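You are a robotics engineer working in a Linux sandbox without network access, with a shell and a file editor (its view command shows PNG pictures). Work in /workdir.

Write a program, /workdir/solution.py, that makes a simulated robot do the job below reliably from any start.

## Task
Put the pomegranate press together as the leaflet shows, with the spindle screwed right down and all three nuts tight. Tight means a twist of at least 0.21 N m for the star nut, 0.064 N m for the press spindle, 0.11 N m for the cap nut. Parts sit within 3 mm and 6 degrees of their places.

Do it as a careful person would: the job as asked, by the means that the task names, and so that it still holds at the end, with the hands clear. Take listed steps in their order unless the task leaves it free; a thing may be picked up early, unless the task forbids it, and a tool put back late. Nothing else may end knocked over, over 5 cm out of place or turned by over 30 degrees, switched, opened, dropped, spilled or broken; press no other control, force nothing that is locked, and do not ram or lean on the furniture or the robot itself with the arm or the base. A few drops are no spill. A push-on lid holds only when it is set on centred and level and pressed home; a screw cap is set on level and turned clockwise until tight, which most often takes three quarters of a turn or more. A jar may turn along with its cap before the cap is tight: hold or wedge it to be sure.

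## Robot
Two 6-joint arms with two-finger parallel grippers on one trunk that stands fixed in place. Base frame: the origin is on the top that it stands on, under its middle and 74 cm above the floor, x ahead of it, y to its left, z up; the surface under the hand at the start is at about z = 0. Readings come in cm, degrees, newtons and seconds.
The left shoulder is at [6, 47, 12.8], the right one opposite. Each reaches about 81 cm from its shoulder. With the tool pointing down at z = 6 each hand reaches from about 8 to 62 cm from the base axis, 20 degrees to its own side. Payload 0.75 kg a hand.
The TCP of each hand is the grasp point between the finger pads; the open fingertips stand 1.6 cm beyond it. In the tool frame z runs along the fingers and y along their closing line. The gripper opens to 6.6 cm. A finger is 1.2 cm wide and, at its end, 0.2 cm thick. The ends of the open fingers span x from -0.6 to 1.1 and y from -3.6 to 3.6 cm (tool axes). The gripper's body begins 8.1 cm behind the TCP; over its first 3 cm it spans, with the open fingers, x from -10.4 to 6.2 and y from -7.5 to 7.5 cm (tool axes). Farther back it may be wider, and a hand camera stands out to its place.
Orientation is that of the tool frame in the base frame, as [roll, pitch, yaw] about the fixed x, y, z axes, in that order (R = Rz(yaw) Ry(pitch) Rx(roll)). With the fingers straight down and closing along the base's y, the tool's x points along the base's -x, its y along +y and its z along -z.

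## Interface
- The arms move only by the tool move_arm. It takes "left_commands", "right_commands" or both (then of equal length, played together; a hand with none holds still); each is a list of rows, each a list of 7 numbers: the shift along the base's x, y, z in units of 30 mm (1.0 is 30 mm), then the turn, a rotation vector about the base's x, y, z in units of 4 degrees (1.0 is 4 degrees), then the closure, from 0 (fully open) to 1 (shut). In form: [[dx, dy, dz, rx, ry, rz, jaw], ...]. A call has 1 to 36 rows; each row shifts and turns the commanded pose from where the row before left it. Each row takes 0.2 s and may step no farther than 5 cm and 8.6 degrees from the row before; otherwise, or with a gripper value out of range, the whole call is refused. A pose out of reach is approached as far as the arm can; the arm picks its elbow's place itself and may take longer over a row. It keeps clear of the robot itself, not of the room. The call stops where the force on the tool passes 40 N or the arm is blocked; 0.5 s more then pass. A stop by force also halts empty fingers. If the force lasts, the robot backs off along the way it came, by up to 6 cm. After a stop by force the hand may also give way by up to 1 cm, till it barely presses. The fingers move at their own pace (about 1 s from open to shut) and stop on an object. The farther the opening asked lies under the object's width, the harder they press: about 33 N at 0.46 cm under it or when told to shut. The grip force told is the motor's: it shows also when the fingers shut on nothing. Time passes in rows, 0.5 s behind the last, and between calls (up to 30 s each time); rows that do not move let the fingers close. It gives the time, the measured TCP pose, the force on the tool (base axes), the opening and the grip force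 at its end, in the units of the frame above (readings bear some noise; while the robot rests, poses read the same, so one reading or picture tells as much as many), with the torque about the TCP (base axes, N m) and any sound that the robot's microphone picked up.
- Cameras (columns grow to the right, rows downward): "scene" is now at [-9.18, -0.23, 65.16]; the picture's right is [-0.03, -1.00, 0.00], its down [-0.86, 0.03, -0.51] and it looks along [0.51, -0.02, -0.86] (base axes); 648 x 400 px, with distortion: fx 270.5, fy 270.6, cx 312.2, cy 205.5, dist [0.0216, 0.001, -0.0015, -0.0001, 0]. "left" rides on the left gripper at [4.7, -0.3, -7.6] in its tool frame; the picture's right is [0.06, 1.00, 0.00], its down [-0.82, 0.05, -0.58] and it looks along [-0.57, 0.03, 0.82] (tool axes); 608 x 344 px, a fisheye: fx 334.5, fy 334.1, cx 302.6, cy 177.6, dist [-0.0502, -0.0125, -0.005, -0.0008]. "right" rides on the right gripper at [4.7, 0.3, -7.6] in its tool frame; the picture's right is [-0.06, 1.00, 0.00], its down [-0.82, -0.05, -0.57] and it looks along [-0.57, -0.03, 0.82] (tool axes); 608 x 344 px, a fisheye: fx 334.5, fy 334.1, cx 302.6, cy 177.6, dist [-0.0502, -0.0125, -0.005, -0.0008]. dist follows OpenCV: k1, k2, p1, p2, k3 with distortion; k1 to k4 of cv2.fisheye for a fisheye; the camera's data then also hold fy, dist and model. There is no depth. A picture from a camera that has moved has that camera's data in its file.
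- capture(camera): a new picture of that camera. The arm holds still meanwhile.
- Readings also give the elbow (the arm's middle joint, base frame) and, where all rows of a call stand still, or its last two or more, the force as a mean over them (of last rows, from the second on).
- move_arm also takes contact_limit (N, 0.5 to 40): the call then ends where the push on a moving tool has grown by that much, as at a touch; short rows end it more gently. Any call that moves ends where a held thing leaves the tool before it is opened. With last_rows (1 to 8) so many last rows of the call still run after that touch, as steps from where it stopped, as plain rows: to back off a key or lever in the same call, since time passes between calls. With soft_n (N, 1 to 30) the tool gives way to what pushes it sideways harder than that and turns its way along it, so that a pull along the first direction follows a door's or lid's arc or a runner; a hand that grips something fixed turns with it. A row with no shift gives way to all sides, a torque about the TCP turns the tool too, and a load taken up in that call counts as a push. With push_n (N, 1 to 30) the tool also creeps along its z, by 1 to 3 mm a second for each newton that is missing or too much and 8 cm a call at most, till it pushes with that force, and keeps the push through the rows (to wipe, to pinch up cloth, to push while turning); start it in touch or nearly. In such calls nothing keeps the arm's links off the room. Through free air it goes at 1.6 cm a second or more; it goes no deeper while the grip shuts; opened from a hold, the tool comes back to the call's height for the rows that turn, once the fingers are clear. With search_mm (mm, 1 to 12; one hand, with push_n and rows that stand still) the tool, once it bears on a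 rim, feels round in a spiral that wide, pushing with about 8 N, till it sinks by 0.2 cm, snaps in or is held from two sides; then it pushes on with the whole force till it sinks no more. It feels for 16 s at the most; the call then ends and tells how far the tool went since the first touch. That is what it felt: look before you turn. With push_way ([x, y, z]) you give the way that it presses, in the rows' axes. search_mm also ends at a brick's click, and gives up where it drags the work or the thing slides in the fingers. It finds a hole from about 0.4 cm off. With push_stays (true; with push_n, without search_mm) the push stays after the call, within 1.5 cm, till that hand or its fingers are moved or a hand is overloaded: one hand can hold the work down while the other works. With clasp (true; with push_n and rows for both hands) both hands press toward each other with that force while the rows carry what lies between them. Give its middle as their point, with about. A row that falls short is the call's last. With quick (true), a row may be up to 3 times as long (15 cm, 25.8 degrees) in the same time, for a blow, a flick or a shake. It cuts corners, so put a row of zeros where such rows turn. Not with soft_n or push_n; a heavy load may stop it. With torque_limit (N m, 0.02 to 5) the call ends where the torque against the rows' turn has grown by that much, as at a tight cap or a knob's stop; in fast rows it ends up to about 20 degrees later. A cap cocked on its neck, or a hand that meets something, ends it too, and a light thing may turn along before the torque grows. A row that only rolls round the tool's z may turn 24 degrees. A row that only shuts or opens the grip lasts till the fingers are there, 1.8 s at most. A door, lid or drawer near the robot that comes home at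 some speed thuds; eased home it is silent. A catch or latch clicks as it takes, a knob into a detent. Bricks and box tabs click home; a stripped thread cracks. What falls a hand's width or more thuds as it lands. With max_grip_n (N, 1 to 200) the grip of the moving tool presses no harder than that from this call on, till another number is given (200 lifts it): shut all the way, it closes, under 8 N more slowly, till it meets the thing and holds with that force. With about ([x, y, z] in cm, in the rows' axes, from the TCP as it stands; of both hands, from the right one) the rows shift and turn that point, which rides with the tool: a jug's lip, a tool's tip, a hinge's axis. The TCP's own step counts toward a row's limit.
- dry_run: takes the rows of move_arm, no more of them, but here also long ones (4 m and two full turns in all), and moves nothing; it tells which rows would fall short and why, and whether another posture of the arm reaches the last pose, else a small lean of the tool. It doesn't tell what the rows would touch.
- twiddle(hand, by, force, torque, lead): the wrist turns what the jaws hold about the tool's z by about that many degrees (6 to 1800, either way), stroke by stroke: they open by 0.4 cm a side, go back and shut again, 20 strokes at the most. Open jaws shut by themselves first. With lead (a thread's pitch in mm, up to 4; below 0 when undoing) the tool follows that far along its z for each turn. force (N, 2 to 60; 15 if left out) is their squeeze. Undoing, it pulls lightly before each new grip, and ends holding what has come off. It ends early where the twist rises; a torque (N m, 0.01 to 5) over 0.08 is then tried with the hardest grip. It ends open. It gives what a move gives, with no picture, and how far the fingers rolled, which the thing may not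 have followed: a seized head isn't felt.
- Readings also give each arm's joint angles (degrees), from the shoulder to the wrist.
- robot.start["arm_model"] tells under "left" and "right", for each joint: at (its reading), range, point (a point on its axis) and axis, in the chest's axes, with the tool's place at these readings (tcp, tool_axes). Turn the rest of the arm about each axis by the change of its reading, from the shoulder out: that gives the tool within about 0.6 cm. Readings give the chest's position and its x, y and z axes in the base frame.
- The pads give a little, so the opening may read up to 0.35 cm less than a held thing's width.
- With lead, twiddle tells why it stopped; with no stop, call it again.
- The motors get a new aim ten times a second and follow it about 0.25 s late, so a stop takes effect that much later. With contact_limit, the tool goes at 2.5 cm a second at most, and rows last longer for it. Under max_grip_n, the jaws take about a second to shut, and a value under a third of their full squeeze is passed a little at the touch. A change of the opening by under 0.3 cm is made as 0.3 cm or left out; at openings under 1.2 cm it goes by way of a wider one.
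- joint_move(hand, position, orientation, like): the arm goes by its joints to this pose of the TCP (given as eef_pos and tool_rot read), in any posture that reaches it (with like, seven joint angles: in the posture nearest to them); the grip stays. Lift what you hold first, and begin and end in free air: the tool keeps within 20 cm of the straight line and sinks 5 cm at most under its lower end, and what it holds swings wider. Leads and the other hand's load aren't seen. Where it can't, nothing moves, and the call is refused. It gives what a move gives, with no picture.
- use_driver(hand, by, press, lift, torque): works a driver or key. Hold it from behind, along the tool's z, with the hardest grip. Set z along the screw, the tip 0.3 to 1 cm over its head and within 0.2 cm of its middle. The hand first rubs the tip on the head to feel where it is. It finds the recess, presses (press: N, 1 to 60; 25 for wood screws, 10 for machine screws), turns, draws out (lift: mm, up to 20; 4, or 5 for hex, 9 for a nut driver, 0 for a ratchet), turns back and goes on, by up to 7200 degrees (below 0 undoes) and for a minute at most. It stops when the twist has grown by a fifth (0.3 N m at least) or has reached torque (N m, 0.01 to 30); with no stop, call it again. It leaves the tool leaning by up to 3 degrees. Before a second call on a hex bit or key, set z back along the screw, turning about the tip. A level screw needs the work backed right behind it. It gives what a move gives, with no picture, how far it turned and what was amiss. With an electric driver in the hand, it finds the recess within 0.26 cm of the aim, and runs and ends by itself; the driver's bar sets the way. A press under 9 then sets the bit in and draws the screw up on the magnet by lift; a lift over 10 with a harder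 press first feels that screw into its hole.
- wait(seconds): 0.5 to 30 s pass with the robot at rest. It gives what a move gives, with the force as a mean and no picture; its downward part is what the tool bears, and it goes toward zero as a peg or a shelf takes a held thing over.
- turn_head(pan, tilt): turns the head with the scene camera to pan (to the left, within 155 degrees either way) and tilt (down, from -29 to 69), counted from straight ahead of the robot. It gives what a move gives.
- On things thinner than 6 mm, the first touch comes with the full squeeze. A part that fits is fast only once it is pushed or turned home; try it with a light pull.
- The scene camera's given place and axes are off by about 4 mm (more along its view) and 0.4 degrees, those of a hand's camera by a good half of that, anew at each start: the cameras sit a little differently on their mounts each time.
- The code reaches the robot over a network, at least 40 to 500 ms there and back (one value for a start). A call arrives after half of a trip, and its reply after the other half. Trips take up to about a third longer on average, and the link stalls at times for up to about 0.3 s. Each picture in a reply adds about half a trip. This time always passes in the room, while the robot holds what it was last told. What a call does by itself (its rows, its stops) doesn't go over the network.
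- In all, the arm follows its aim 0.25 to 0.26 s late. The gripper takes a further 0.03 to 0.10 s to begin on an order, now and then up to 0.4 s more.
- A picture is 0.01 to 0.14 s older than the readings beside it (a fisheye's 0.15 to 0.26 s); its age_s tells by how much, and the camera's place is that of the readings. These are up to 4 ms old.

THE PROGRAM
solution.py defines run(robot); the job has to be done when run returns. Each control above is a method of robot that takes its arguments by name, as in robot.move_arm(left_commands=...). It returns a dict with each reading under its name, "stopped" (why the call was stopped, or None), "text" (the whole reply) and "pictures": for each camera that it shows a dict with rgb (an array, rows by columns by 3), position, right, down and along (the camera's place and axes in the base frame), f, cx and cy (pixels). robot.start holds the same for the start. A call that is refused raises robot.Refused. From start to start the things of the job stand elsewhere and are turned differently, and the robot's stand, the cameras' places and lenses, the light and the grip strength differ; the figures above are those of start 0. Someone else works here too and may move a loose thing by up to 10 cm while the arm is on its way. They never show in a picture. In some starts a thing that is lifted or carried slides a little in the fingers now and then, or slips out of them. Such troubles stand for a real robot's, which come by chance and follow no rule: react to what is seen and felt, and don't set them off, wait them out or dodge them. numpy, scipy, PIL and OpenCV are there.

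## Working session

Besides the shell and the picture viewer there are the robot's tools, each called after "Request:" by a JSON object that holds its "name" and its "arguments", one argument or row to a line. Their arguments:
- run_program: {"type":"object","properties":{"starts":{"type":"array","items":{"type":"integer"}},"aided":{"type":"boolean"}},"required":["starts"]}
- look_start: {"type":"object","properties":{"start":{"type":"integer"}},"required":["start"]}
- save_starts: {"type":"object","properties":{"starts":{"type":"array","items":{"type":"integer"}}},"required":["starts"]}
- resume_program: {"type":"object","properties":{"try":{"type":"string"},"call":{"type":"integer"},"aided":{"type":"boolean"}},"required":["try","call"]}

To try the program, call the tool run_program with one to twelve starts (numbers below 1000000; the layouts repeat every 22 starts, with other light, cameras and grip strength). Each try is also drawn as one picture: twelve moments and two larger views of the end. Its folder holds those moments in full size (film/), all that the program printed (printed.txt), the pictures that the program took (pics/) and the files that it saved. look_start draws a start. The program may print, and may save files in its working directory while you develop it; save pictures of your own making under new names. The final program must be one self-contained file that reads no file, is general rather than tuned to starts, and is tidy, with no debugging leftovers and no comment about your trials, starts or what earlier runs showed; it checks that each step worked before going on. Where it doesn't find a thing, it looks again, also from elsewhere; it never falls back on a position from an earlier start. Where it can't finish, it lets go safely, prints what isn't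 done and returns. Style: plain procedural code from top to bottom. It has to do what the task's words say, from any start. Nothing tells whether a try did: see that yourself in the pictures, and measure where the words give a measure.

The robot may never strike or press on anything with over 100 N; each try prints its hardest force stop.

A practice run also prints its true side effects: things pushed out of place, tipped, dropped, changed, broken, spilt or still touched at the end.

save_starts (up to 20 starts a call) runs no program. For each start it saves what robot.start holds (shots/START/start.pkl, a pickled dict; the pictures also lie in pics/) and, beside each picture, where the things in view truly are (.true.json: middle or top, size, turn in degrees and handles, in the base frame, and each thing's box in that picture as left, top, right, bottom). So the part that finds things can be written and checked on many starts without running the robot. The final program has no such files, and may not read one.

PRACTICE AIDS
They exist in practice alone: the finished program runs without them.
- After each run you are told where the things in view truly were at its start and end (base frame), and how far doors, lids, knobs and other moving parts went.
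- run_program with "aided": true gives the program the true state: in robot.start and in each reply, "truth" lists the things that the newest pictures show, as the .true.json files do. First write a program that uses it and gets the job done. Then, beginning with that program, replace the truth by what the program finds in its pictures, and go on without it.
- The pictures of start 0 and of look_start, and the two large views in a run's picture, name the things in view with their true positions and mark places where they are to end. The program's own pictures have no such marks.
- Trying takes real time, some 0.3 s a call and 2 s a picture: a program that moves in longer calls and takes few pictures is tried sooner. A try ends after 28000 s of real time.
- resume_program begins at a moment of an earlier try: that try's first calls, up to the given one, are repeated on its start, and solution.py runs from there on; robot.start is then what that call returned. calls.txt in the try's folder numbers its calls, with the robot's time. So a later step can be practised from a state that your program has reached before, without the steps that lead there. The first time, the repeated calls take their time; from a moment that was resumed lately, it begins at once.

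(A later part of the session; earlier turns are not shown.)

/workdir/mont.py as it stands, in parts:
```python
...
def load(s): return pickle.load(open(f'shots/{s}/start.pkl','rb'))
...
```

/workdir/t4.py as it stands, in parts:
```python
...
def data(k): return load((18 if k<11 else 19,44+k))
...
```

```bash
cd /workdir && cat src/g_move.py && cat src/e_parts.py
```

```text
from f_room import *
# ---------------------------------------------------------------- moving the arms

FULL_GAP = 6.6
JOINT_PLAY = np.array([0.1, 1.0, 0.4, 0.13, 0.18, 0.16])
BEARS_WEIGHT = np.array([0, 1, 1, 0, 0, 0])
MISS_WEIGHTS = np.array([1, 1, 0.3, 0.02, 0.02, 0.1])


class Trouble(Exception):
    """A step did not work; the job goes on by trying it afresh."""


def new_arm(start, side):
    T = read_pose(start, side)
    told = inv(T) @ camera_pose(start["pictures"][side])
    return Record(side=side, q=inverse(side, T, np.inf), aim=T, aim_known=False, jaw=0.0, gap=start[side + "_finger_gap"],
                  errors=np.zeros(12), told_mount=told, mount=told, calibrated=False, sag=np.array([0, 0.8, 0.3, 0, 0, 0]),
                  play=JOINT_PLAY.copy(), load=None, load_gap=0.0, hand=frame(T))


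def is_keyed(thing):
    return thing.kind in ("pan", "bar")


def turn_on_seat(thing):
    turn = yaw_of(inv(thing.holder.T) @ world(thing))
    return round(turn / thing.spec.turn) * thing.spec.turn if is_keyed(thing) else turn


def is_over_seat(thing):
    return norm((inv(thing.holder.T) @ world(thing))[:2, 3] - thing.seat[:2]) < 0.8


def put_on_seat(thing):
    thing.T, thing.parent = raised(flat(*thing.seat, turn_on_seat(thing)), thing.spec.slack), thing.holder


def command(job, name, **arguments):
    """Calls the robot and takes over its readings."""
    try:
        job.reply = getattr(job.robot, name)(**arguments)
    except job.robot.Refused as refusal:
        raise Trouble(f"{name} was refused: {refusal}")
    for side, arm in job.arms.items():
        arm.q = inverse(side, read_pose(job.reply, side), np.inf)
        arm.gap = job.reply[side + "_finger_gap"]
        arm.hand.T = hand_pose(arm)
    for arm in job.arms.values():
        if arm.load is not None and (arm.gap < 0.5 * arm.load_gap or "left the tool" in (job.reply["stopped"] or "")):
            raise lose_load(arm)
    return job.reply


def lose_load(arm):
    """A part that slips out over its seat is looked for there first."""
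    thing, arm.load = arm.load, None
    if is_over_seat(thing):
        put_on_seat(thing)
    else:
        thing.T, thing.parent, thing.seen = flat(*world(thing)[:2, 3]), None, False
    lose_aim(arm)
    return Trouble(f"the {thing.name} slipped out of the fingers")


def lose_aim(arm):
    """The robot has chosen its commanded pose itself; it lies near the pose that was reached."""
    arm.aim, arm.aim_known = forward(arm.side, arm.q - np.maximum(arm.sag - arm.play, 0) * BEARS_WEIGHT), False


def regain_aim(job, arm):
    """Gives the arm a known commanded pose again. Only in free air."""
    aim = forward(arm.side, np.clip(arm.q - arm.sag * BEARS_WEIGHT, JOINT_LOW, JOINT_HIGH))
    angles = Rotation.from_matrix(aim[:3, :3]).as_euler("xyz", degrees=True)
    try:
        command(job, "joint_move", hand=arm.side, position=aim[:3, 3].tolist(), orientation=angles.tolist(),
                like=job.reply[arm.side + "_joint angles"])
    except Trouble:
        return
    arm.aim, arm.aim_known, arm.sag = aim, True, arm.sag * BEARS_WEIGHT


def play(job, arm, rows, **options):
    """False if the robot stopped or fell short."""
    for k in range(0, len(rows), 36):
        reply = command(job, "move_arm", **{arm.side + "_commands": rows[k:k + 36]}, **options)
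        if reply["stopped"] or "short" in reply["text"]:
            lose_aim(arm)
            return False
    return True


def send(job, arm, poses, **options):
    """Plays these commanded poses."""
    rows = []
    for T in poses:
        shift, turn = (T - arm.aim)[:3, 3], rotvec(T @ inv(arm.aim))
        parts = int(max(norm(shift) / 4.8, norm(turn) / 8.3)) + 1
        rows += [[*map(float, np.r_[shift / 3, turn / 4] / parts), float(arm.jaw)]] * parts
        arm.aim = T
    return play(job, arm, rows, **options)


def roll(job, arm, degrees, rate=23.0, **options):
    """Turns the tool about its own axis, by so many degrees a row at the most. Above zero screws in."""
    count = int(abs(degrees) / (rate if arm.aim_known else min(rate, 8.3))) + 1
    row = [0.0, 0.0, 0.0, *map(float, arm.aim[:3, 2] * degrees / count / 4), float(arm.jaw)]
    arm.aim = arm.aim @ spin(degrees)
    return play(job, arm, [row] * count, **options)


def follow(job, arm, path, free=True, **options):
    """Drives through the motor angles, aiming beyond them by what each joint's friction holds back."""
    ways = [np.zeros(6)]
    for step in np.diff([arm.q] + path, axis=0):
        ways.append(np.clip(ways[-1] + step / 0.04, -1, 1))
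    aims = [q - arm.sag + way * arm.play for q, way in zip([arm.q] + path, [ways[1], *ways[1:]])]
    aims += [aims[-1]] * 2 + [path[-1] - arm.sag] * free
    done = send(job, arm, [forward(arm.side, q) for q in aims], **options)
    if done and free:
        surprise = (arm.q - path[-1]) * (np.abs(ways[-1]) == 1)
        arm.sag += surprise * np.maximum(0.6 * BEARS_WEIGHT, 0.1 if arm.aim_known else 0.5)
        arm.play = np.clip(arm.play - surprise * ways[-1] * (0.05 + 0.15 * BEARS_WEIGHT), 0.4 * JOINT_PLAY, 2.5 * JOINT_PLAY)
    return done


def relax(job, arm):
    """Aims at the middle of the joints' play, so that the arm neither presses nor creeps."""
    send(job, arm, [forward(arm.side, arm.q - arm.sag)])


def miss(arm, goal, point=(0, 0, 0), q=None):
    now = true_pose(arm, arm.q if q is None else q)
    return np.r_[apply(goal, point) - apply(now, point), rotvec(goal @ inv(now))]


def fine_step(arm, goal, point):
    """The turns of the shoulder and the wrist that bring a point of the tool to its place nearby.

    The friction of the waist and the elbow would throw the point sideways, so they rest."""
    fine, step = [1, 3, 4, 5], np.zeros(6)
    for _ in range(2):
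        error = miss(arm, goal, point, arm.q + step)
        J = np.array([error - miss(arm, goal, point, arm.q + step + np.eye(6)[j] * 0.1) for j in fine]) / 0.1
        step[fine] += np.linalg.lstsq(J.T * MISS_WEIGHTS[:, None], error * MISS_WEIGHTS, rcond=0.02)[0]
    return step


def settle(job, arm, goal, point=(0, 0, 0), tolerance=0.05):
    """Brings a point of the tool to its place."""
    for attempt in range(7):
        error = miss(arm, goal, point)
        if norm(error * MISS_WEIGHTS) < tolerance * max(1, 0.35 * attempt):
            return True
        if norm(error[:2]) > 0.3 or abs(error[2]) > 0.6 or norm(error[3:5]) > 0.8:
            q = motor_angles(arm, goal)
        else:
            step = fine_step(arm, goal, point)
            q = arm.q + np.clip(step, -1, 1) * (np.abs(step) > (0, 0.1, 0, 0.05, 0.05, 0.15))
        if q is None or not follow(job, arm, [q]):
            break
    return False


def slide(job, arm, goal, step=1.0, **options):
    """A straight move of the tool."""
    path = line_path(arm, hand_pose(arm), goal, step)
    if path is None:
        raise Trouble("a straight move is out of reach")
    return follow(job, arm, path, **options)


def travel(job, arm, goal, ignore=()):
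    """A move through free air, round whatever is in the way."""
    for _ in range(3):
        room = surroundings(job, arm, ignore)
        drifted = not arm.aim_known or norm(arm.sag * (1 - BEARS_WEIGHT)) > 0.3
        if drifted and clearance(room, hand_pose(arm)) > 2.0:
            regain_aim(job, arm)
        margins = (1.8, 0.9) if arm.calibrated else (3.5, 2.5)
        path = plan(arm, room, goal, margins[0]) or plan(arm, room, goal, margins[1])
        if path is None:
            break
        if follow(job, arm, path):
            return
    raise Trouble("no free way to a pose")


def approach(job, arm, goal, ignore=()):
    """A straight move where that is free, else one round what is in the way."""
    room, path = surroundings(job, arm, ignore), line_path(arm, hand_pose(arm), goal)
    if path is not None and all(clearance(room, true_pose(arm, q)) > 0.4 for q in path):
        follow(job, arm, path)
    else:
        travel(job, arm, goal, ignore)


def rise(job, arm, height):
    """Lifts the tool straight up, as far as it reaches."""
    goal = raised(hand_pose(arm), height)
    while line_path(arm, hand_pose(arm), goal) is None and miss(arm, goal)[2] > 0.5:
        goal = raised(goal, -0.3)
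    for _ in range(3):
        slide(job, arm, goal, 0.6)
        if miss(arm, goal)[2] < 0.4:
            break


def park(job, arm):
    sign = np.sign(SHOULDER[arm.side][1])
    goal = tool_pose((27, 54 * sign, 27), 18 * sign)
    if norm(miss(arm, goal)[:3]) > 3:
        travel(job, arm, goal)


def set_gap(job, arm, gap, force=200):
    if gap == FULL_GAP and arm.jaw == 0:
        return
    arm.jaw = float(np.clip(1 - gap / FULL_GAP, 0, 1))
    for _ in range(4):
        before = arm.gap
        send(job, arm, [arm.aim] * 2, max_grip_n=force)
        if abs(arm.gap - gap) < 0.12 or abs(arm.gap - before) < 0.03:
            break
from b_solid import *
# ---------------------------------------------------------------- the parts of the press (cm, each standing on z = 0)

RODS, ROD_TOP, THREAD_END = (-6.8, 6.8), 19.0, 17.3
CUP_RING = (0.0, -8.4)
PEGS, RIDGES = (-10.5, -5.5), (5.3, 9.9)
RACK_PLACES = {"tube": [(x, 0, 0.8) for x in PEGS], "washer": [(x, 0, 1.57) for x in RIDGES], "spindle": [(0, 0, 0.8)]}
LEAFLET = np.array([15.2, 21.25, 26.3])


def rounded(corners, radius, bend=4, between=10):
    corners = np.array(corners, float)
    arcs = []
    for before, corner, after in zip(np.roll(corners, 1, 0), corners, np.roll(corners, -1, 0)):
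        u, v = unit(before - corner), unit(after - corner)
        half = np.arccos(u @ v) / 2
        centre = corner + unit(u + v) * radius / np.sin(half)
        ends = corner + np.array([u, v]) * radius / np.tan(half) - centre
        arcs.append(centre + unit(np.linspace(*ends, bend)) * radius)
    return np.vstack([np.r_[a, np.linspace(a[-1], b[0], between + 2)[1:-1]] for a, b in zip(arcs, arcs[1:] + arcs[:1])])


def lobed(inner, outer, lobes, count):
    wave = (1 - np.cos(lobes * np.arange(count) * 2 * np.pi / count)) / 2
    return circle(inner + (outer - inner) * wave, count)


def turned(profile, rings, sides=()):
    """A round part from its profile, its sharp rims (radius, z, points) and its walls (r0, z0, r1, z1, points)."""
    shape = new_shape()
    add_lathe(shape, profile)
    for radius, z, count in rings:
        add_ring(shape, radius, z, count=count)
    for *wall, count in sides:
        add_side(shape, *wall, count=count)
    shape.posts = [(0, 0, max(r for r, _ in profile), max(z for _, z in profile))]
    return shape


def base_shape():
    shape = turned([(3.4, 1.4), (2.5, 2.2), (2.5, 5.2), (3.2, 6.1), (3.2, 6.2), (0, 6.2)], [(3.2, 6.2, 48)])
    outline = rounded([(8.96, 5.1), (-8.96, 5.1), (-8.96, -3.98), (-3.58, -11.91), (3.58, -11.91), (8.96, -3.98)], 2.0)
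    add_hull(shape, [(*xy, z) for xy in outline * 0.985 for z in (0, 1.28)])
    add_loop(shape, outline, 1.345)
    add_ring(shape, 2.6, 1.7, CUP_RING)
    shape.posts += [(0, -7.5, 5, 1.7)] + [(x, y, 5, 1.4) for x in (-4.6, 4.6) for y in (-3, 1.2)]
    for x in RODS:
        add_lathe(shape, [(1.3, 1.4), (1, 2.4), (1, 6.2), (0.39, 6.2), (0.39, 18.8), (0.27, ROD_TOP), (0, ROD_TOP)], (x, 0))
        add_ring(shape, 1, 6.21, (x, 0), 20)
        add_ring(shape, 0.27, ROD_TOP, (x, 0), 10)
        add_side(shape, 1, 2.7, 1, 6, (x, 0), 6)
        add_side(shape, 0.395, 6.5, 0.395, 17.2, (x, 0), 24)
        add_side(shape, 0.4, 17.5, 0.4, 18.7, (x, 0), 6)
        shape.posts += [(x, 0, 1, 6.2), (x, 0, 0.4, ROD_TOP)]
    return shape


def pan_shape():
    shape = turned([(0, 0), (4.68, 0), (4.68, 1.6), (4.44, 1.6), (4.42, 0.42), (0.28, 0.42), (0.28, 1.25), (0, 1.25)],
                   [(4.68, 1.6, 64), (4.44, 1.6, 64), (4.32, 0.42, 48), (4.68, 0, 48), (0.18, 1.28, 8)],
                   [(4.68, 0, 4.68, 1.6, 4), (0.28, 0.42, 0.28, 1.1, 3)])
    for x in RODS:
        side = np.sign(x)
        add_block(shape, (4.55 * side, 8.2 * side), (-1.28, 1.28), (0, 0.42), (10, 8))
        add_ring(shape, 0.47, 0.42, (x, 0), 20)
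        add_block(shape, (0.53 * side, 0.74 * side), (-4.7, -7.75), (0, 1.16), (0, 10))
        shape.posts.append((x, 0, 1.7, 0.45))
    shape.posts += [(0, -5.5, 1, 1.2), (0, -7, 1, 1.2)]
    return shape


def bar_shape():
    shape = new_shape()
    add_block(shape, (-8.2, 8.2), (-1.6, 1.6), (0, 1.8), (60, 14), foot=True)
    for x, radius in ((RODS[0], 0.475), (0, 0.68), (RODS[1], 0.475)):
        add_ring(shape, radius, 1.8, (x, 0), 24)
    shape.posts = [(x, 0, 1.8, 1.8) for x in np.linspace(-6.8, 6.8, 9)]
    return shape


def rack_shape():
    shape = turned([(1.29, 0.8), (1.29, 3), (0.62, 3), (0.62, 0.8)], [(1.29, 3, 32), (0.62, 3, 20), (1.29, 0.8, 24)],
                   [(1.29, 0.8, 1.29, 3, 5)])
    add_block(shape, (-12.48, 11.48), (-2.99, 2.99), (0, 0.78), (36, 10), foot=True)
    for x in RIDGES:
        add_block(shape, (x - 0.36, x + 0.36), (-2.48, 2.48), (0.78, 1.57), (2, 10))
        shape.posts += [(x, y, 0.4, 1.6) for y in np.linspace(-2.2, 2.2, 7)]
    shape.posts += [(x, 0, 0.5, 3.6) for x in PEGS]
    shape.posts += [(x, y, 1.55, 0.78) for x in np.linspace(-11, 10, 12) for y in (-1.5, 1.5)]
    return shape


def star_shape():
    shape = turned([(0.89, 0), (0.89, 0.7), (1.27, 0.7), (1.27, 1.59), (1.0, 1.72), (0, 1.8)], [(0.89, 0, 20)])
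    for z in (0.7, 1.59):
        add_loop(shape, lobed(1.3, 1.6, 6, 48), z)
    for angle in (30, 90, 150):
        add_hull(shape, apply(spin(angle), box((-1.52, 1.52), (-0.2, 0.2), (0.7, 1.57))))
    shape.posts = [(0, 0, 1.6, 1.8)]
    return shape


def square_edges(shape, half, z, count):
    corners = [(half, half, z), (-half, half, z), (-half, -half, z), (half, -half, z)]
    for a, b in zip(corners, corners[1:] + corners[:1]):
        add_line(shape, a, b, count)


def grip_shape():
    shape = turned([(2.6, 0), (2.69, 0.16), (2.69, 0.96), (2.56, 1.2), (0, 1.2)], [])
    for z in (0.16, 0.96):
        add_loop(shape, lobed(2.88, 2.715, 12, 96), z)
    square_edges(shape, 0.4, 1.2, 8)
    shape.posts = [(0, 0, 2.88, 1.2)]
    return shape


def spindle_shape():
    collar = [(1.2, 3.86), (1.31, 3.96), (1.31, 5.93), (1.2, 6.03)]
    shape = turned([(0, 0), (0.33, 0), (0.56, 0.7), (0.56, 3.86), *collar, (0.29, 6.03), (0.29, 8.1), (0, 8.2)],
                   [(0.33, 0, 10), *[(*rim, 32) for rim in collar], (0.2, 8.18, 14)],
                   [(0.33, 0, 0.52, 0.7, 3), (0.585, 0.8, 0.585, 3.8, 10), (1.31, 4, 1.31, 5.9, 8), (0.29, 7.3, 0.29, 8, 5)])
    add_hull(shape, box((-0.38, 0.38), (-0.38, 0.38), (6, 7.16)))
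    for z in (6.03, 7.17):
        square_edges(shape, 0.39, z, 3)
    for x, y, _ in box((-0.39, 0.39), (-0.39, 0.39), (0,)):
        add_line(shape, (x, y, 6), (x, y, 7.2), 5)
    shape.posts = [(0, 0, 1.3, 6), (0, 0, 0.5, 8.2)]
    return shape


def leaflet_shape():
    """The leaflet leans back from its lower edge."""
    shape = new_shape()
    corners = [(0, -LEAFLET[1], 0), (0, LEAFLET[1], 0), LEAFLET, LEAFLET * (1, -1, 1)]
    add_hull(shape, corners + [LEAFLET * (1, 1, 0), LEAFLET * (1, -1, 0)])
    for a, b in zip(corners, corners[1:] + corners[:1]):
        add_line(shape, a, b, 25)
    shape.posts = [(x, y, 3, 0.5) for x in (3, 8, 13) for y in np.linspace(-18.5, 18.5, 11)]
    return shape


SHAPES = {
    "leaflet": leaflet_shape(),
    "base": base_shape(),
    "rack": rack_shape(),
    "cup": turned([(0, 0), (2.39, 0), (2.39, 4), (2.13, 4), (2.08, 0.38), (0, 0.38)],
                  [(2.39, 4, 48), (2.13, 4, 48), (2.39, 0.05, 48), (2.03, 0.38, 32)], [(2.39, 0.3, 2.39, 3.7, 8)]),
    "catcher": turned([(0, 0), (1.7, 0), (1.9, 1.8), (2.71, 1.8), (2.71, 2), (1.82, 2), (1.52, 0.28), (0, 0.28)],
                      [(2.71, 2, 48), (1.82, 2, 48), (1.52, 0.28, 32)]),
    "pan": pan_shape(),
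    "disc": turned([(0, 0), (2.72, 0), (2.72, 1.0), (2.6, 1.2), (0, 1.2)], [(2.72, 1.1, 64), (0.31, 1.2, 20), (2.7, 0, 32)]),
    "basket": turned([(3.095, 0), (3.095, 5.5), (2.865, 5.5), (2.865, 0)],
                     [(3.095, 5.5, 64), (2.865, 5.5, 64), (3.095, 0, 48), (2.865, 0, 48)], [(3.095, 0.3, 3.095, 5.2, 12)]),
    "plunger": turned([(0, 0), (2.72, 0), (2.72, 0.45), (0.8, 0.45), (0.8, 5.8), (0, 5.8)],
                      [(2.72, 0, 48), (2.72, 0.45, 48), (0.8, 5.8, 24)], [(0.8, 0.45, 0.8, 5.8, 12)]),
    "tube": turned([(0.8, 0), (0.8, 9.1), (0.47, 9.1)], [(0.8, 9.1, 28), (0.47, 9.1, 18), (0.8, 0, 20)],
                   [(0.8, 0, 0.8, 9.1, 20)]),
    "bar": bar_shape(),
    "washer": turned([(0.44, 0), (0.8, 0), (0.8, 0.18), (0.44, 0.18)], [(0.8, 0.18, 28), (0.44, 0.18, 18), (0.8, 0, 28)]),
    "star": star_shape(),
    "spindle": spindle_shape(),
    "grip": grip_shape(),
    "cap": turned([(1.1, 0), (1.1, 1.3), (0.6, 1.65), (0, 1.8)], [(1.1, 0, 32), (1.1, 1.3, 32)], [(1.1, 0, 1.1, 1.3, 4)]),
}
ROUND = ("cup", "catcher", "disc", "basket", "plunger", "tube", "washer", "cap")
SHAPES["plunger"].posts = [(0, 0, 2.75, 0.5), (0, 0, 0.8, 5.8)]
```

```bash
cd /workdir && ls runs | sed 's/_start.*//' | sort | uniq -c | tail -14; grep -E -A2 "slipped" runs/02[2-9]_start*/log.txt runs/030_start*/log.txt | cut -c1-220 | head -120
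```

```text
      1 017
     11 018
     11 019
      4 020
      8 021
      1 022
     12 023
      1 024
      1 025
      1 026
     12 027
      1 028
      1 029
     12 030
runs/023_start103/log.txt:Trouble: tube 1 slipped out of the fingers.
runs/023_start103/log.txt-  survey {'tube 1': 0.3, 'star 1': 0.64, 'star 2': 0.61, 'grip': 0.47, 'cap': 0.57} []
runs/023_start103/log.txt-  grasp 2.55
--
runs/023_start109/log.txt:Trouble: pan slipped out of the fingers.
runs/023_start109/log.txt-  survey {'star 1': 0.45, 'star 2': 0.44, 'plunger': 0.52, 'basket': 0.52, 'disc': 0.57, 'cap': 0.59, 'grip': 0.7} ['pan']
runs/023_start109/log.txt-  survey {'star 1': 0.47, 'star 2': 0.43, 'basket': 0.52, 'plunger': 0.53, 'disc': 0.57, 'cap': 0.59, 'grip': 0.7} ['pan']
--
runs/023_start93/log.txt:Trouble: spindle slipped out of the fingers.
runs/023_start93/log.txt-  survey {'cap': 0.49, 'grip': 0.62} ['spindle']
runs/023_start93/log.txt-  sweep ['spindle'] {}
--
runs/023_start95/log.txt:Trouble: disc slipped out of the fingers.
runs/023_start95/log.txt-  survey {'disc': 0.54, 'star 2': 0.63, 'star 1': 0.61, 'grip': 0.47, 'cap': 0.51, 'basket': 0.52, 'plunger': 0.66} []
runs/023_start95/log.txt-  grasp 2.41
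--
runs/027_start110/log.txt:Trouble: the cup slipped out of the fingers.
runs/027_start110/log.txt-  survey {'disc': 0.89, 'catcher': 0.98, 'star 1': 0.56, 'star 2': 0.49, 'cap': 0.47, 'basket': 0.47, 'grip': 0.5, 'plunger': 0.53} []
runs/027_start110/log.txt-  seated [0. 0.] | true [ 0.  -8.5  1.4] tilt 0 yaw 69 base [ 30.5 -10.  -90. ]
--
runs/027_start110/log.txt:Trouble: the pan slipped out of the fingers.
runs/027_start110/log.txt-  survey {'disc': 0.47, 'star 2': 0.42, 'star 1': 0.36, 'plunger': 0.39, 'basket': 0.44, 'cap': 0.53, 'grip': 0.58} []
runs/027_start110/log.txt-  grasp 1.73
--
runs/027_start113/log.txt:Trouble: the cup slipped out of the fingers.
runs/027_start113/log.txt-  survey {'cup': 0.26, 'disc': 0.85, 'catcher': 0.82, 'star 2': 0.7, 'star 1': 0.68, 'plunger': 0.55, 'basket': 0.56, 'cap': 0.59, 'grip': 0.62} []
runs/027_start113/log.txt-  grasp 3.0
--
runs/027_start122/log.txt:Trouble: the cup slipped out of the fingers.
runs/027_start122/log.txt-  survey {'catcher': 0.97, 'disc': 0.84, 'cup': 0.35, 'star 1': 0.55, 'star 2': 0.54, 'cap': 0.4, 'basket': 0.47, 'plunger': 0.57, 'grip': 0.59} []
runs/027_start122/log.txt-  grasp 2.38
--
runs/027_start124/log.txt:Trouble: the bar slipped out of the fingers.
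runs/027_start124/log.txt-  survey {'star 2': 0.37, 'star 1': 0.56, 'cap': 0.59, 'grip': 0.63} []
runs/027_start124/log.txt-  grasp 2.99
--
runs/030_start135/log.txt:Trouble: the spindle slipped out of the fingers.
runs/030_start135/log.txt-  ? call 743 shot 149 t 1768.6 est [ 58.41 -18.32   0.  ] [([60.2, -26.5, 1.3], 90)]
runs/030_start135/log.txt-  survey {'grip': 0.54, 'cap': 0.57} ['spindle']
--
runs/030_start142/log.txt:Trouble: the disc slipped out of the fingers.
runs/030_start142/log.txt-  ? call 223 shot 55 t 511.2 est [13.11  4.99  0.  ] [([13.2, 4.8, 0.0], 0)]
runs/030_start142/log.txt-  survey {'disc': 0.61, 'star 2': 0.61, 'star 1': 0.53, 'basket': 0.5, 'cap': 0.51, 'grip': 0.66, 'plunger': 0.76} []
```

```bash
cd /workdir && cat src/x_tail.py && cat src/f_room.py && cat build.py both.sh
```

```text
import pickle, os, sys, time, numpy as np
np.set_printoptions(precision=2,suppress=True,linewidth=250)
np.set_printoptions(legacy='1.25')
NAMES={'press base':'base','juice cup':'cup','seed catcher':'catcher','juice pan':'pan','drain disc':'disc','press basket':'basket','press plunger':'plunger','spacer tube':'tube','crossbar':'bar','washer':'washer','star nut':'star','press spindle':'spindle','hand grip':'grip','cap nut':'cap'}
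def truth_pose(o):
    k=NAMES[o['name']]; c=np.array(o['centre']); T=flat(*c,o['yaw'])@pose(R=rot((o['tilt'],0,0)))
    return T@pose((0,{'base':3.4,'pan':1.58}.get(k,0),-o['size'][2]/2))
def truth_things(truth):
    out={}
    for o in truth or []:
        if o['name'] in NAMES:
            k=NAMES[o['name']]; n=k
            if k in('tube','washer','star'): n=k+(' 2' if k+' 1' in out else ' 1')
            out[n]=truth_pose(o)
    return out
class Spy:
    "records calls and pictures"
    def __init__(s,robot): s.r=robot; s.start=robot.start; s.Refused=robot.Refused; s.log=[]; s.n=0; s.last=robot.start; s.truth=robot.start.get('truth'); s.known=truth_things(s.truth); s.job=None; os.makedirs('shots',exist_ok=True)
    def __getattr__(s,name):
        def call(**kw):
            if s.last.get('time',0)>CAP[0]: raise SystemError('dev time cap')
            r=getattr(s.r,name)(**kw)
            if 'time' in r and 'left_eef_pos' in r: s.last=r
            for c,p in (r.get('pictures') or {}).items():
                s.truth=r.get('truth'); s.known.update(truth_things(s.truth)); p=dict(p); p['rgb']=cv2.imencode('.jpg',p['rgb'],[1,97,cv2.IMWRITE_JPEG_SAMPLING_FACTOR,0x111111])[1]
                pickle.dump(dict(cam=c,pic=p,truth=r.get('truth'),call=len(s.log)+1,job=frozen(s.job),state={k:v for k,v in s.last.items() if k not in('pictures','text','truth')}),open(f'shots/{s.n:03d}.pkl','wb')); s.n+=1; SHOT[0]=s.n-1
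            s.log.append((name,kw,{k:v for k,v in r.items() if k not in('pictures','truth')}))
            extra=[l for l in r.get('text','').split('\n') if any(w in l for w in ('sound','heard','thud','crack','click'))] if name!='capture' else []
            if (r.get('stopped') and 'torque_limit' not in kw) or extra: print('  !!',len(s.log),name,r.get('stopped'),extra)
            return r
        return call
    def save(s,**extra): pickle.dump(dict(log=s.log,**extra),open('data.pkl','wb'))
SHOT=[0]; CAP=[3100]
def debug_trouble(job,th=None):
    if th is None: return
    B=job.robot.known.get('base'); n=len(job.robot.log); open(f'state_t{n}.pkl','wb').write(frozen(job))
    print('  ? call',n,'shot',SHOT[0],'t',job.reply.get('time'),'est',world(th)[:3,3],[(P[:3,3].round(1).tolist(),round(tilt_of(P))) for m,P in job.robot.known.items() if m.split()[0]==th.kind])
def frozen(job):
    if job is None: return None
    r,rep=job.robot,job.reply; job.robot=None; job.reply={k:v for k,v in rep.items() if k not in('pictures','truth')}
    for t in job.things.values(): t.shape=None
    b=pickle.dumps(job); job.robot,job.reply=r,rep
    for t in job.things.values(): t.shape=SHAPES[t.kind]
    return b
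def thaw(b,robot=None):
    job=pickle.loads(b); job.robot=robot; vars(job).setdefault('wall',68.)
    for t in job.things.values():
        t.shape=SHAPES[t.kind]
        vars(t).setdefault('failed',[]); vars(t).setdefault('measured',False); t.holder=job.things['base']
        if hasattr(t,'spec'): t.spec=PARTS.get('lying '*t.lying+t.kind,PARTS[t.kind]); t.hover=t.depth+(2.8 if is_keyed(t) else 1.8); vars(t).setdefault('held_match',1.)
    if robot is not None: robot.job=job
    return job
def mark(job,name):
    open(f'state_{name}.pkl','wb').write(frozen(job)); print(f'== {name} call {len(job.robot.log)} shot {SHOT[0]} t={job.reply.get("time")}',flush=True)
def restore(robot,run,name): return thaw(open(f'/workdir/runs/{run}/state_{name}.pkl','rb').read(),robot)

_search=search
def draw(view,bodies,solids,tag):
    if not view.lens.fisheye: return
    im=cv2.resize((255*(view.rgb[:,:,::-1]/255.)**.75).astype(np.uint8),None,fx=1.5,fy=1.5,interpolation=cv2.INTER_CUBIC) if not hasattr(view,'im') else view.im
    for b in bodies:
        e=visible_edges(view,b,list(bodies)+list(solids))
        if not len(e.index): continue
        find_edges(e,2); w=edge_errors(e,1.0)[2]
        for p,ww in zip(e.pixels,w): cv2.circle(im,tuple(np.round(((p+.5)*1.5-.5)*16).astype(int)),16,(0,255,0) if ww>.15 else (255,0,255),-1,cv2.LINE_AA,4)
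    if not hasattr(view,'im'): view.no=SHOT[0]; view.tag=''
    view.im=im; view.tag+=tag+' '; o=im[::-1,::-1].copy(); cv2.putText(o,f'{view.no} {view.tag}',(4,16),0,.6,(0,255,255),1)
    os.makedirs('fits',exist_ok=True); cv2.imwrite(f'fits/{view.no:03d}.jpg',o,[1,85])
def search(view,body,bodies,solids,*a,**k):
    m=_search(view,body,bodies,solids,*a,**k); draw(view,bodies,solids,f"{getattr(bodies[0],'name','')} {m:.2f}"); return m
def nearest_true(job,th):
    T=truth_things(job.robot.truth); B=job.robot.known.get('base'); est=inv(job.things['base'].T)@world(th)
    c=[inv(B)@P for n,P in T.items() if n.split()[0]==th.kind and B is not None]
    return (min(c,key=lambda P:norm(P[:3,3]-est[:3,3])) if c else None),est
def truly(job,th):
    P,est=nearest_true(job,th); B=job.robot.known.get('base')
    return '' if P is None else f'| true {P[:3,3]} tilt {tilt_of(P):.0f} yaw {yaw_of(P):.0f} base {as_six(B)[[0,1,5]].round(1)}'
def debug_truth(job,arm):
    th=arm.load; P,est=nearest_true(job,th)
    if P is not None:
        mid=(0,0,th.shape.corners[:,2].max()/2)
        print('  est-true (mid)',apply(est,mid)-apply(P,mid),'tilt',round(tilt_of(est),1),round(tilt_of(P),1),'yaw',round(wrap(yaw_of(est)-yaw_of(P),180),1) if is_keyed(th) else '')
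_new_job=new_job; _run=run
def new_job(robot):
    job=_new_job(robot)
    if isinstance(robot,Spy): robot.job=job
    return job
def logged(f,robot):
    "runs f with prints going to log.txt; only a digest is printed"
    import io,contextlib,traceback
    robot=Spy(robot)
    with open('log.txt','w',buffering=1) as out, contextlib.redirect_stdout(out):
        try: f(robot)
        except Exception: print('CRASH',traceback.format_exc()[-900:])
    robot.save(); L=open('log.txt').read().split('\n'); last=[l for l in L if l.startswith('==')][-1:]
    print(last,[l[:70] for l in L if l.startswith(('Trouble','CRASH','Not','The'))][:8])
def run(robot): logged(_run,robot)
from c_arm import *
from d_fit import *
from e_parts import *
# ---------------------------------------------------------------- keeping clear of things

ROBOT_POSTS = [(0, 0, 6.5, 4), (-2, 0, 5, 70), (6, 47, 11.3, 15), (6, -47, 11.3, 15), (6, 47, 8, 18), (6, -47, 8, 18),
               (-8, 47, 10, 8), (-8, -47, 10, 8)]
CRUISE = 8.0


def lattice(x, y, z, step):
    axes = [np.linspace(a, b, int(np.ceil(abs(b - a) / step)) + 1) for a, b in (x, y, z)]
    return np.stack(np.meshgrid(*axes), -1).reshape(-1, 3)


def balls(points, radius):
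    """Rows of x, y, z, the reach sideways and the reach downward."""
    return np.c_[points, np.full((len(points), 2), radius)]


HAND_BODY = np.vstack([balls(lattice((-2, 2), (-6.5, 6.5), (-10.5, -9.1), 1.7), 1.1),
                       balls(lattice((-9, -3), (-1, 1), (-14, -10.9), 2.0), 1.5),
                       balls(lattice((3.6, 5.4), (-0.5, 0.5), (-9, -7.4), 1.0), 1.1),
                       balls(lattice((0, 0), (0, 0), (-21, -13), 2.7), 4.0)])
FINGER = balls(np.vstack([lattice((0.02 - 0.36 * back, 0.95 + 0.2 * back), (0.12, 0.12 + 0.43 * min(back, 7)),
                                  (1.55 - back, 1.55 - back), 0.5 + 0.15 * back)
                          for back in (0, 0.6, 1.3, 2.1, 3, 4, 5.2, 6.5, 8)]), 0.15)


def hand_balls(gap):
    finger = FINGER + (0, gap / 2, 0, 0, 0)
    return np.vstack([HAND_BODY, finger, finger * (1, -1, 1, 1, 1)])


def link_balls(side, q):
    upper, fore, _ = arm_links(side, q)
    return balls(np.r_[apply(upper, np.outer([12, 18, 24, 30.6], UP)), apply(fore, np.outer([6, 12, 18, 24, 30], UP))], 3.6)


def posts_of(thing):
    """Upright cylinders (x, y, radius, top) that enclose the thing."""
    T = world(thing)
    if tilt_of(T) < 20:
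        return [(*apply(T, (x, y, top))[:2], radius, T[2, 3] + top) for x, y, radius, top in thing.shape.posts]
    return [(x, y, max(r0, r1), z + max(r0, r1)) for _, _, r0, z0, r1, z1 in thing.shape.skins if z1 > z0
            for x, y, z in apply(T, np.outer(np.linspace(z0 + 0.3, z1 - 0.3, int(z1 - z0) + 2), UP))]


def with_parts(job, holder):
    return [holder] + [thing for thing in job.things.values() if thing.parent is holder]


def in_hand(arm):
    return inv(arm.hand.T) @ world(arm.load)


def load_balls(arm):
    shape, held = arm.load.shape, in_hand(arm)
    if tilt_of(world(arm.load)) > 20:
        return balls(apply(held, shape.corners), 0.3)
    return np.array([(*apply(held, (x, y, 0)), radius, 0.1) for x, y, radius, _ in shape.posts])


def surroundings(job, arm, ignore=(), gap=None, load=True):
    """What the arm has to keep clear of, and the hand with whatever it carries."""
    carried = [other.load for other in job.arms.values()]
    posts = ROBOT_POSTS + [post for thing in job.things.values() if thing.seen
                           and not any(thing is other for other in [*ignore, *carried]) for post in posts_of(thing)]
    other = job.arms["left" if arm.side == "right" else "right"]
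    hand = hand_balls(arm.gap if gap is None else gap)
    if load and arm.load is not None:
        hand = np.r_[hand, load_balls(arm)]
    return Record(posts=np.array(posts + job.clutter), leaflet=job.things["leaflet"], wall=job.wall, hand=hand, side=arm.side,
                  other=np.r_[link_balls(other.side, other.q), balls(apply(hand_pose(other), np.outer([-2, -9, -16], UP)), 8)])


def clearance(room, T, floor=-9.0):
    """The least distance between the arm, with its tool at T, and its surroundings or a floor at this height."""
    q = inverse(room.side, T)
    if q is None:
        return -9.0
    moving = np.r_[np.c_[apply(T, room.hand[:, :3]), room.hand[:, 3:]], link_balls(room.side, q)[4:]]
    x, y, z, radius, drop = moving.T
    low = z - drop
    posts = room.posts[room.posts[:, 3] > low.min() - 6]
    posts = posts[norm(posts[:, :2] - T[:2, 3]) - posts[:, 2] < norm(moving[:, :2] - T[:2, 3]).max() + 8]
    gaps = np.maximum(np.hypot(x[:, None] - posts[:, 0], y[:, None] - posts[:, 1]) - posts[:, 2] - radius[:, None],
                      low[:, None] - posts[:, 3])
    deep, aside, _ = apply(inv(room.leaflet.T), moving[:, :3]).T
    leaflet = np.max([0.5 * z - 0.866 * deep, np.abs(aside) - LEAFLET[1], z - LEAFLET[2]], axis=0) - radius
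    coarse = moving[radius > 1]
    arms = norm(coarse[:, None, :3] - room.other[:, :3]) - coarse[:, 3:4] - room.other[:, 3] - 2
    return float(min(gaps.min(initial=10.0), leaflet.min(), (room.wall - x - radius).min(), low.min() - floor,
                     low[drop > 1].min() - 0.5, arms.min()))


def joint_path(a, b):
    steps = max(np.abs(b - a) / (3, 3, 3, 6, 5, 6.5))
    return list(np.linspace(a, b, int(np.ceil(steps)) + 1)[1:])


def line_path(arm, start, goal, step=1.0):
    """Motor angles along a straight line of the tool, or None where the arm can't follow it."""
    turn = rotvec(goal @ inv(start))
    count = max(1, int(np.ceil(max(norm(goal[:3, 3] - start[:3, 3]) / step, norm(turn) / 4))))
    path = [motor_angles(arm, pose(start[:3, 3] + (goal - start)[:3, 3] * t, rot(turn * t) @ start[:3, :3]))
            for t in np.arange(1, count + 1) / count]
    if any(q is None for q in path) or not within_limits(path[-1]) or np.abs(np.diff(path, axis=0)).max(initial=0) > 40:
        return None
    return path


def is_free(arm, room, path, margin):
    order = sorted(range(len(path)), key=lambda k: k % 4)
    return all(clearance(room, true_pose(arm, path[k]), CRUISE - margin) > margin for k in order)


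def ways_out(arm, room, T, margin):
    """Short paths from T up into free air, each a list of motor angles that begins at T."""
    first = motor_angles(arm, T)
    inward = unit((SHOULDER[arm.side] - T[:3, 3]) * (1, 1, 0))
    ways = [[first]] if is_free(arm, room, [first], margin) else []
    usual = [(0, direction) for direction in (UP, -T[:3, 2], unit(UP + 0.5 * inward), unit(UP + 1.5 * inward))]
    for lift, direction in usual + [(lift, unit((*xy, 1.2))) for lift in (3, 9) for xy in circle(1, 6)]:
        if lift and len(ways) > 2:
            break
        way, least, kept = [first], clearance(room, T), -6
        for distance in np.arange(1.5, 27, 1.5):
            step = shifted(T, UP * min(distance, lift) + direction * max(distance - lift, 0))
            q = motor_angles(arm, step)
            room_left = clearance(room, step) if within_limits(q, -1.5) else -9
            if room_left < min(margin, least - 0.15):
                break
            way, least = way + [q], max(least, room_left)
            if distance >= kept + 6 and is_free(arm, room, [q], margin):
                ways.append(way)
                kept = distance
    return sorted(ways, key=len)


def plan(arm, room, goal, margin=1.8):
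    """Motor angles that take the tool to the goal without touching anything, or None."""
    if not within_limits(motor_angles(arm, goal)):
        return None
    outs, ins = ways_out(arm, room, hand_pose(arm), margin), ways_out(arm, room, goal, margin)
    pairs = sorted(((a, b) for a in outs for b in ins), key=lambda pair: len(pair[0]) + len(pair[1]))
    for out, back in pairs[:30] + pairs[30::3]:
        middle = joint_path(out[-1], back[-1])
        if is_free(arm, room, middle, margin):
            return out[1:] + middle + back[-2::-1]
    for out, back in pairs[::-7][:8]:
        for shoulder, elbow, pitch in ((-15, 85, 105), (-30, 90, 100), (0, 70, 90)):
            high = [np.array([q[0], shoulder, elbow, 0, pitch, q[5]]) for q in (out[-1], back[-1])]
            middle = joint_path(out[-1], high[0]) + joint_path(*high) + joint_path(high[1], back[-1])
            if is_free(arm, room, middle, margin):
                return out[1:] + middle + back[-2::-1]
    return None
import sys,re,glob
def body(final):
    out=[]
    for f in sorted(glob.glob('/workdir/src/[a-w]_*.py')):
        s=open(f).read()
        s=re.sub(r'^from [a-z]_\w+ import \*\n','',s,flags=re.M)
        if 'a_geo' not in f: s=re.sub(r'^from scipy.*\n','',s,flags=re.M)
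        if final: s=re.sub(r'^.*#DBG\n','',s,flags=re.M)
        out.append(s.strip('\n'))
    return '\n\n\n'.join(out)+'\n'
if __name__=='__main__':
    if sys.argv[1]=='final': s=body(True)
    else: s=body(False)+'\n'+open('/workdir/src/x_tail.py').read()+'\n'+(open(sys.argv[1]).read() if sys.argv[1]!='dev' else '')
    open('/workdir/solution.py','w').write(s); compile(s,'solution.py','exec')
(OMP_NUM_THREADS=1 python $1 'range(0,11)' $2 > v/a.txt 2>&1 & OMP_NUM_THREADS=1 python $1 'range(11,22)' $2 > v/b.txt 2>&1; wait); cat v/a.txt v/b.txt
```

```bash
cd /workdir && cat > q16.py <<'EOF'
import pickle,glob,re,numpy as np
for d in sorted(glob.glob('runs/0[123]*_start*')):
    try: L=pickle.load(open(d+'/data.pkl','rb'))['log']
    except Exception as e: continue
    held=None
    for i,(name,kw,r) in enumerate(L):
        st=r.get('stopped') or ''
        if 'left the tool' in st:
            # find grasp
            j=i
            side='right' if 'right_commands' in kw else 'left'
            while j>0 and (L[j][1].get(side+'_commands') is None or L[j][1][side+'_commands'][-1][6]==1): j-=1
            g=next(k for k in range(j+1,i+1) if L[k][1].get(side+'_commands'))
            r0=L[g][2]
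            print(d[5:],i,side,'gap',r0[side+'_finger_gap'],'dt',round(r['time']-r0['time'],1),'from',r0[side+'_eef_pos'],'at',r[side+'_eef_pos'],[l for l in r['text'].split('\n') if 'thud' in l])
EOF
python q16.py | cut -c1-200; cat ed.py; cat src/b_solid.py
```

```text
015_start14 55 right gap 1.48 dt 28.9 from [46.93, -45.41, 2.8] at [32.22, -23.41, 19.24] ['heard: thud']
015_start14 57 right gap 1.48 dt 34.1 from [46.93, -45.41, 2.8] at [32.21, -23.51, 20.86] []
016_start17 146 right gap 1.43 dt 62.6 from [49.11, -46.08, 2.79] at [35.33, -7.79, 22.2] []
020_start4 176 right gap 0.36 dt 106.9 from [20.31, -2.43, 2.03] at [40.86, -14.6, 9.76] []
021_start66 990 right gap 2.48 dt 3.7 from [46.19, -39.19, 2.62] at [46.39, -39.21, 7.15] []
023_start103 384 right gap 1.42 dt 3.7 from [41.45, -24.84, 8.9] at [41.36, -24.95, 12.24] []
023_start109 128 right gap 0.34 dt 46.8 from [38.69, 1.81, 1.88] at [32.63, -22.06, 19.51] ['heard: thud']
023_start93 718 right gap 2.49 dt 3.6 from [39.92, -30.86, 1.24] at [40.09, -30.82, 4.58] []
023_start95 207 right gap 5.36 dt 3.6 from [24.16, -3.19, 1.79] at [24.16, -3.22, 3.09] []
023_start95 703 right gap 0.72 dt 0.0 from [41.21, -11.23, 19.34] at [41.21, -11.23, 19.34] []
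027_start110 52 right gap 4.63 dt 16.4 from [42.71, -11.47, 3.56] at [21.69, -9.89, 7.39] []
027_start110 218 right gap 0.31 dt 109.1 from [13.13, -16.32, 2.46] at [34.92, -13.91, 24.36] ['heard: thud']
027_start113 59 right gap 4.76 dt 8.4 from [47.48, -20.93, 3.14] at [39.99, -16.69, 20.49] ['heard: thud']
027_start122 51 right gap 4.75 dt 8.1 from [58.21, -19.3, 3.74] at [58.12, -19.25, 12.39] []
027_start124 551 right gap 3.16 dt 6.8 from [30.15, -35.8, 1.8] at [30.09, -35.92, 12.43] []
030_start135 742 right gap 2.46 dt 11.7 from [62.66, -29.67, 1.41] at [57.39, -23.77, 17.22] ['heard: thud']
030_start142 222 right gap 5.36 dt 8.6 from [12.68, 5.52, 2.02] at [12.77, 5.6, 16.66] ['heard: thud']
def edit(f,*pairs):
    if '.' not in f: f=f'/workdir/src/{f}.py'
    s=open(f).read()
    for a,b in pairs:
        assert a in s,a
        s=s.replace(a,b)
    open(f,'w').write(s)
from a_geo import *
# ---------------------------------------------------------------- shapes: edges to look for and solids that hide them


def new_shape():
    return Record(points=np.zeros((0, 3)), tangents=np.zeros((0, 3)), sides=[], skins=np.zeros((0, 6)), hulls=[],
                  corners=np.zeros((0, 3)))


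def add_curve(shape, points, tangents):
    shape.points = np.r_[shape.points, points]
    shape.tangents = np.r_[shape.tangents, unit(tangents)]


def add_ring(shape, radius, z, at=(0, 0), count=48):
    xy = circle(1.0, count)
    add_curve(shape, np.c_[xy * radius + at, np.full(count, z)], np.c_[-xy[:, 1], xy[:, 0], np.zeros(count)])


def add_line(shape, a, b, count=8):
    a, b = np.asarray(a, float), np.asarray(b, float)
    t = (np.arange(count)[:, None] + 1) / (count + 1)
    add_curve(shape, a + (b - a) * t, np.tile(b - a, (count, 1)))


def add_loop(shape, outline, z):
    along = np.roll(outline, -1, 0) - np.roll(outline, 1, 0)
    add_curve(shape, np.c_[outline, np.full(len(outline), z)], np.c_[along, np.zeros(len(outline))])


def add_side(shape, r0, z0, r1, z1, at=(0, 0), count=8):
    """A round wall, which shows as two outlines that depend on where it is seen from."""
    shape.sides.append((at[0], at[1], r0, z0, r1, z1, count))


def add_lathe(shape, profile, at=(0, 0)):
    skins = [(at[0], at[1], *a, *b) for a, b in zip(profile, profile[1:])]
    shape.skins = np.r_[shape.skins, skins]
    shape.corners = np.vstack([shape.corners] + [np.c_[circle(r, 12, at), np.full(12, z)] for r, z in profile])


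def add_hull(shape, corners):
    corners = np.asarray(corners, float)
    shape.hulls.append(np.unique(ConvexHull(corners).equations.round(5), axis=0))
    shape.corners = np.r_[shape.corners, corners]


def box(x, y, z):
    return np.array([(a, b, c) for a in x for b in y for c in z], float)


def add_block(shape, x, y, z, counts=(8, 8), foot=False):
    """A box with the edges of its top, and of its foot if asked."""
    add_hull(shape, box(x, y, z))
    for height in z[::-1] if foot else z[1:]:
        for k in (0, 1):
            if counts[0]:
                add_line(shape, (x[0], y[k], height), (x[1], y[k], height), counts[0])
            if counts[1]:
                add_line(shape, (x[k], y[0], height), (x[k], y[1], height), counts[1])


def edges_seen_from(shape, eye):
    """Points and tangents of the shape's edges and outlines, in its own axes."""
    points, tangents = [shape.points], [shape.tangents]
    for cx, cy, r0, z0, r1, z1, count in shape.sides:
        away = eye[:2] - (cx, cy)
        reach = r0 + (r1 - r0) * (eye[2] - z0) / (z1 - z0)
        ratio = reach / max(norm(away), 1e-6)
        half = np.arccos(np.clip(ratio, -1, 1))
        t = (np.arange(count)[:, None] + 0.5) / count
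        for sign in (-1, 1):
            a = np.arctan2(away[1], away[0]) + sign * half
            low = np.array([cx + r0 * np.cos(a), cy + r0 * np.sin(a), z0])
            high = np.array([cx + r1 * np.cos(a), cy + r1 * np.sin(a), z1])
            points.append(low + (high - low) * t)
            tangents.append(np.tile(unit(high - low) * (abs(ratio) < 0.9), (count, 1)))
    return np.vstack(points), np.vstack(tangents)


def first_hit(shape, eye, rays):
    """How far along each ray (in lengths of that ray) the shape is first met; inf where it is missed."""
    hit = np.full(len(rays), np.inf)
    if not len(shape.corners):
        return hit
    middle = (shape.corners.max(0) + shape.corners.min(0)) / 2
    near = norm(np.cross(unit(rays), middle - eye)) < norm(shape.corners - middle).max() + 0.1
    d = rays[near]
    if not len(d):
        return hit
    best = np.full(len(d), np.inf)
    with np.errstate(divide="ignore", invalid="ignore"):
        if len(shape.skins):
            cx, cy, r0, z0, r1, z1 = shape.skins.T
            level = np.abs(z1 - z0) < 1e-4
            ox, oy, dx, dy, dz = eye[0] - cx, eye[1] - cy, d[:, :1], d[:, 1:2], d[:, 2:]
            t = (z0 - eye[2]) / dz
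            r = np.hypot(ox + t * dx, oy + t * dy)
            met = level & (t > 0) & ((r - r0) * (r - r1) <= 0)
            best = np.where(met, t, np.inf).min(1)
            slope = np.where(level, 0, (r1 - r0) / (z1 - z0))
            re = r0 + slope * (eye[2] - z0)
            a = dx * dx + dy * dy - (slope * dz) ** 2
            b = ox * dx + oy * dy - re * slope * dz
            root = np.sqrt(b * b - a * (ox * ox + oy * oy - re * re))
            for t in ((-b - root) / a, (-b + root) / a):
                z = eye[2] + t * dz
                met = ~level & (t > 0) & ((z - z0) * (z - z1) <= 0)
                best = np.minimum(best, np.where(met, t, np.inf).min(1))
        for planes in shape.hulls:
            rate = d @ planes[:, :3].T
            t = -(planes[:, :3] @ eye + planes[:, 3]) / rate
            enter = np.where(rate < 0, t, -np.inf).max(1)
            leave = np.where(rate >= 0, t, np.inf).min(1)
            best = np.minimum(best, np.where((enter < leave) & (enter > 0), enter, np.inf))
    hit[near] = best
    return hit
```

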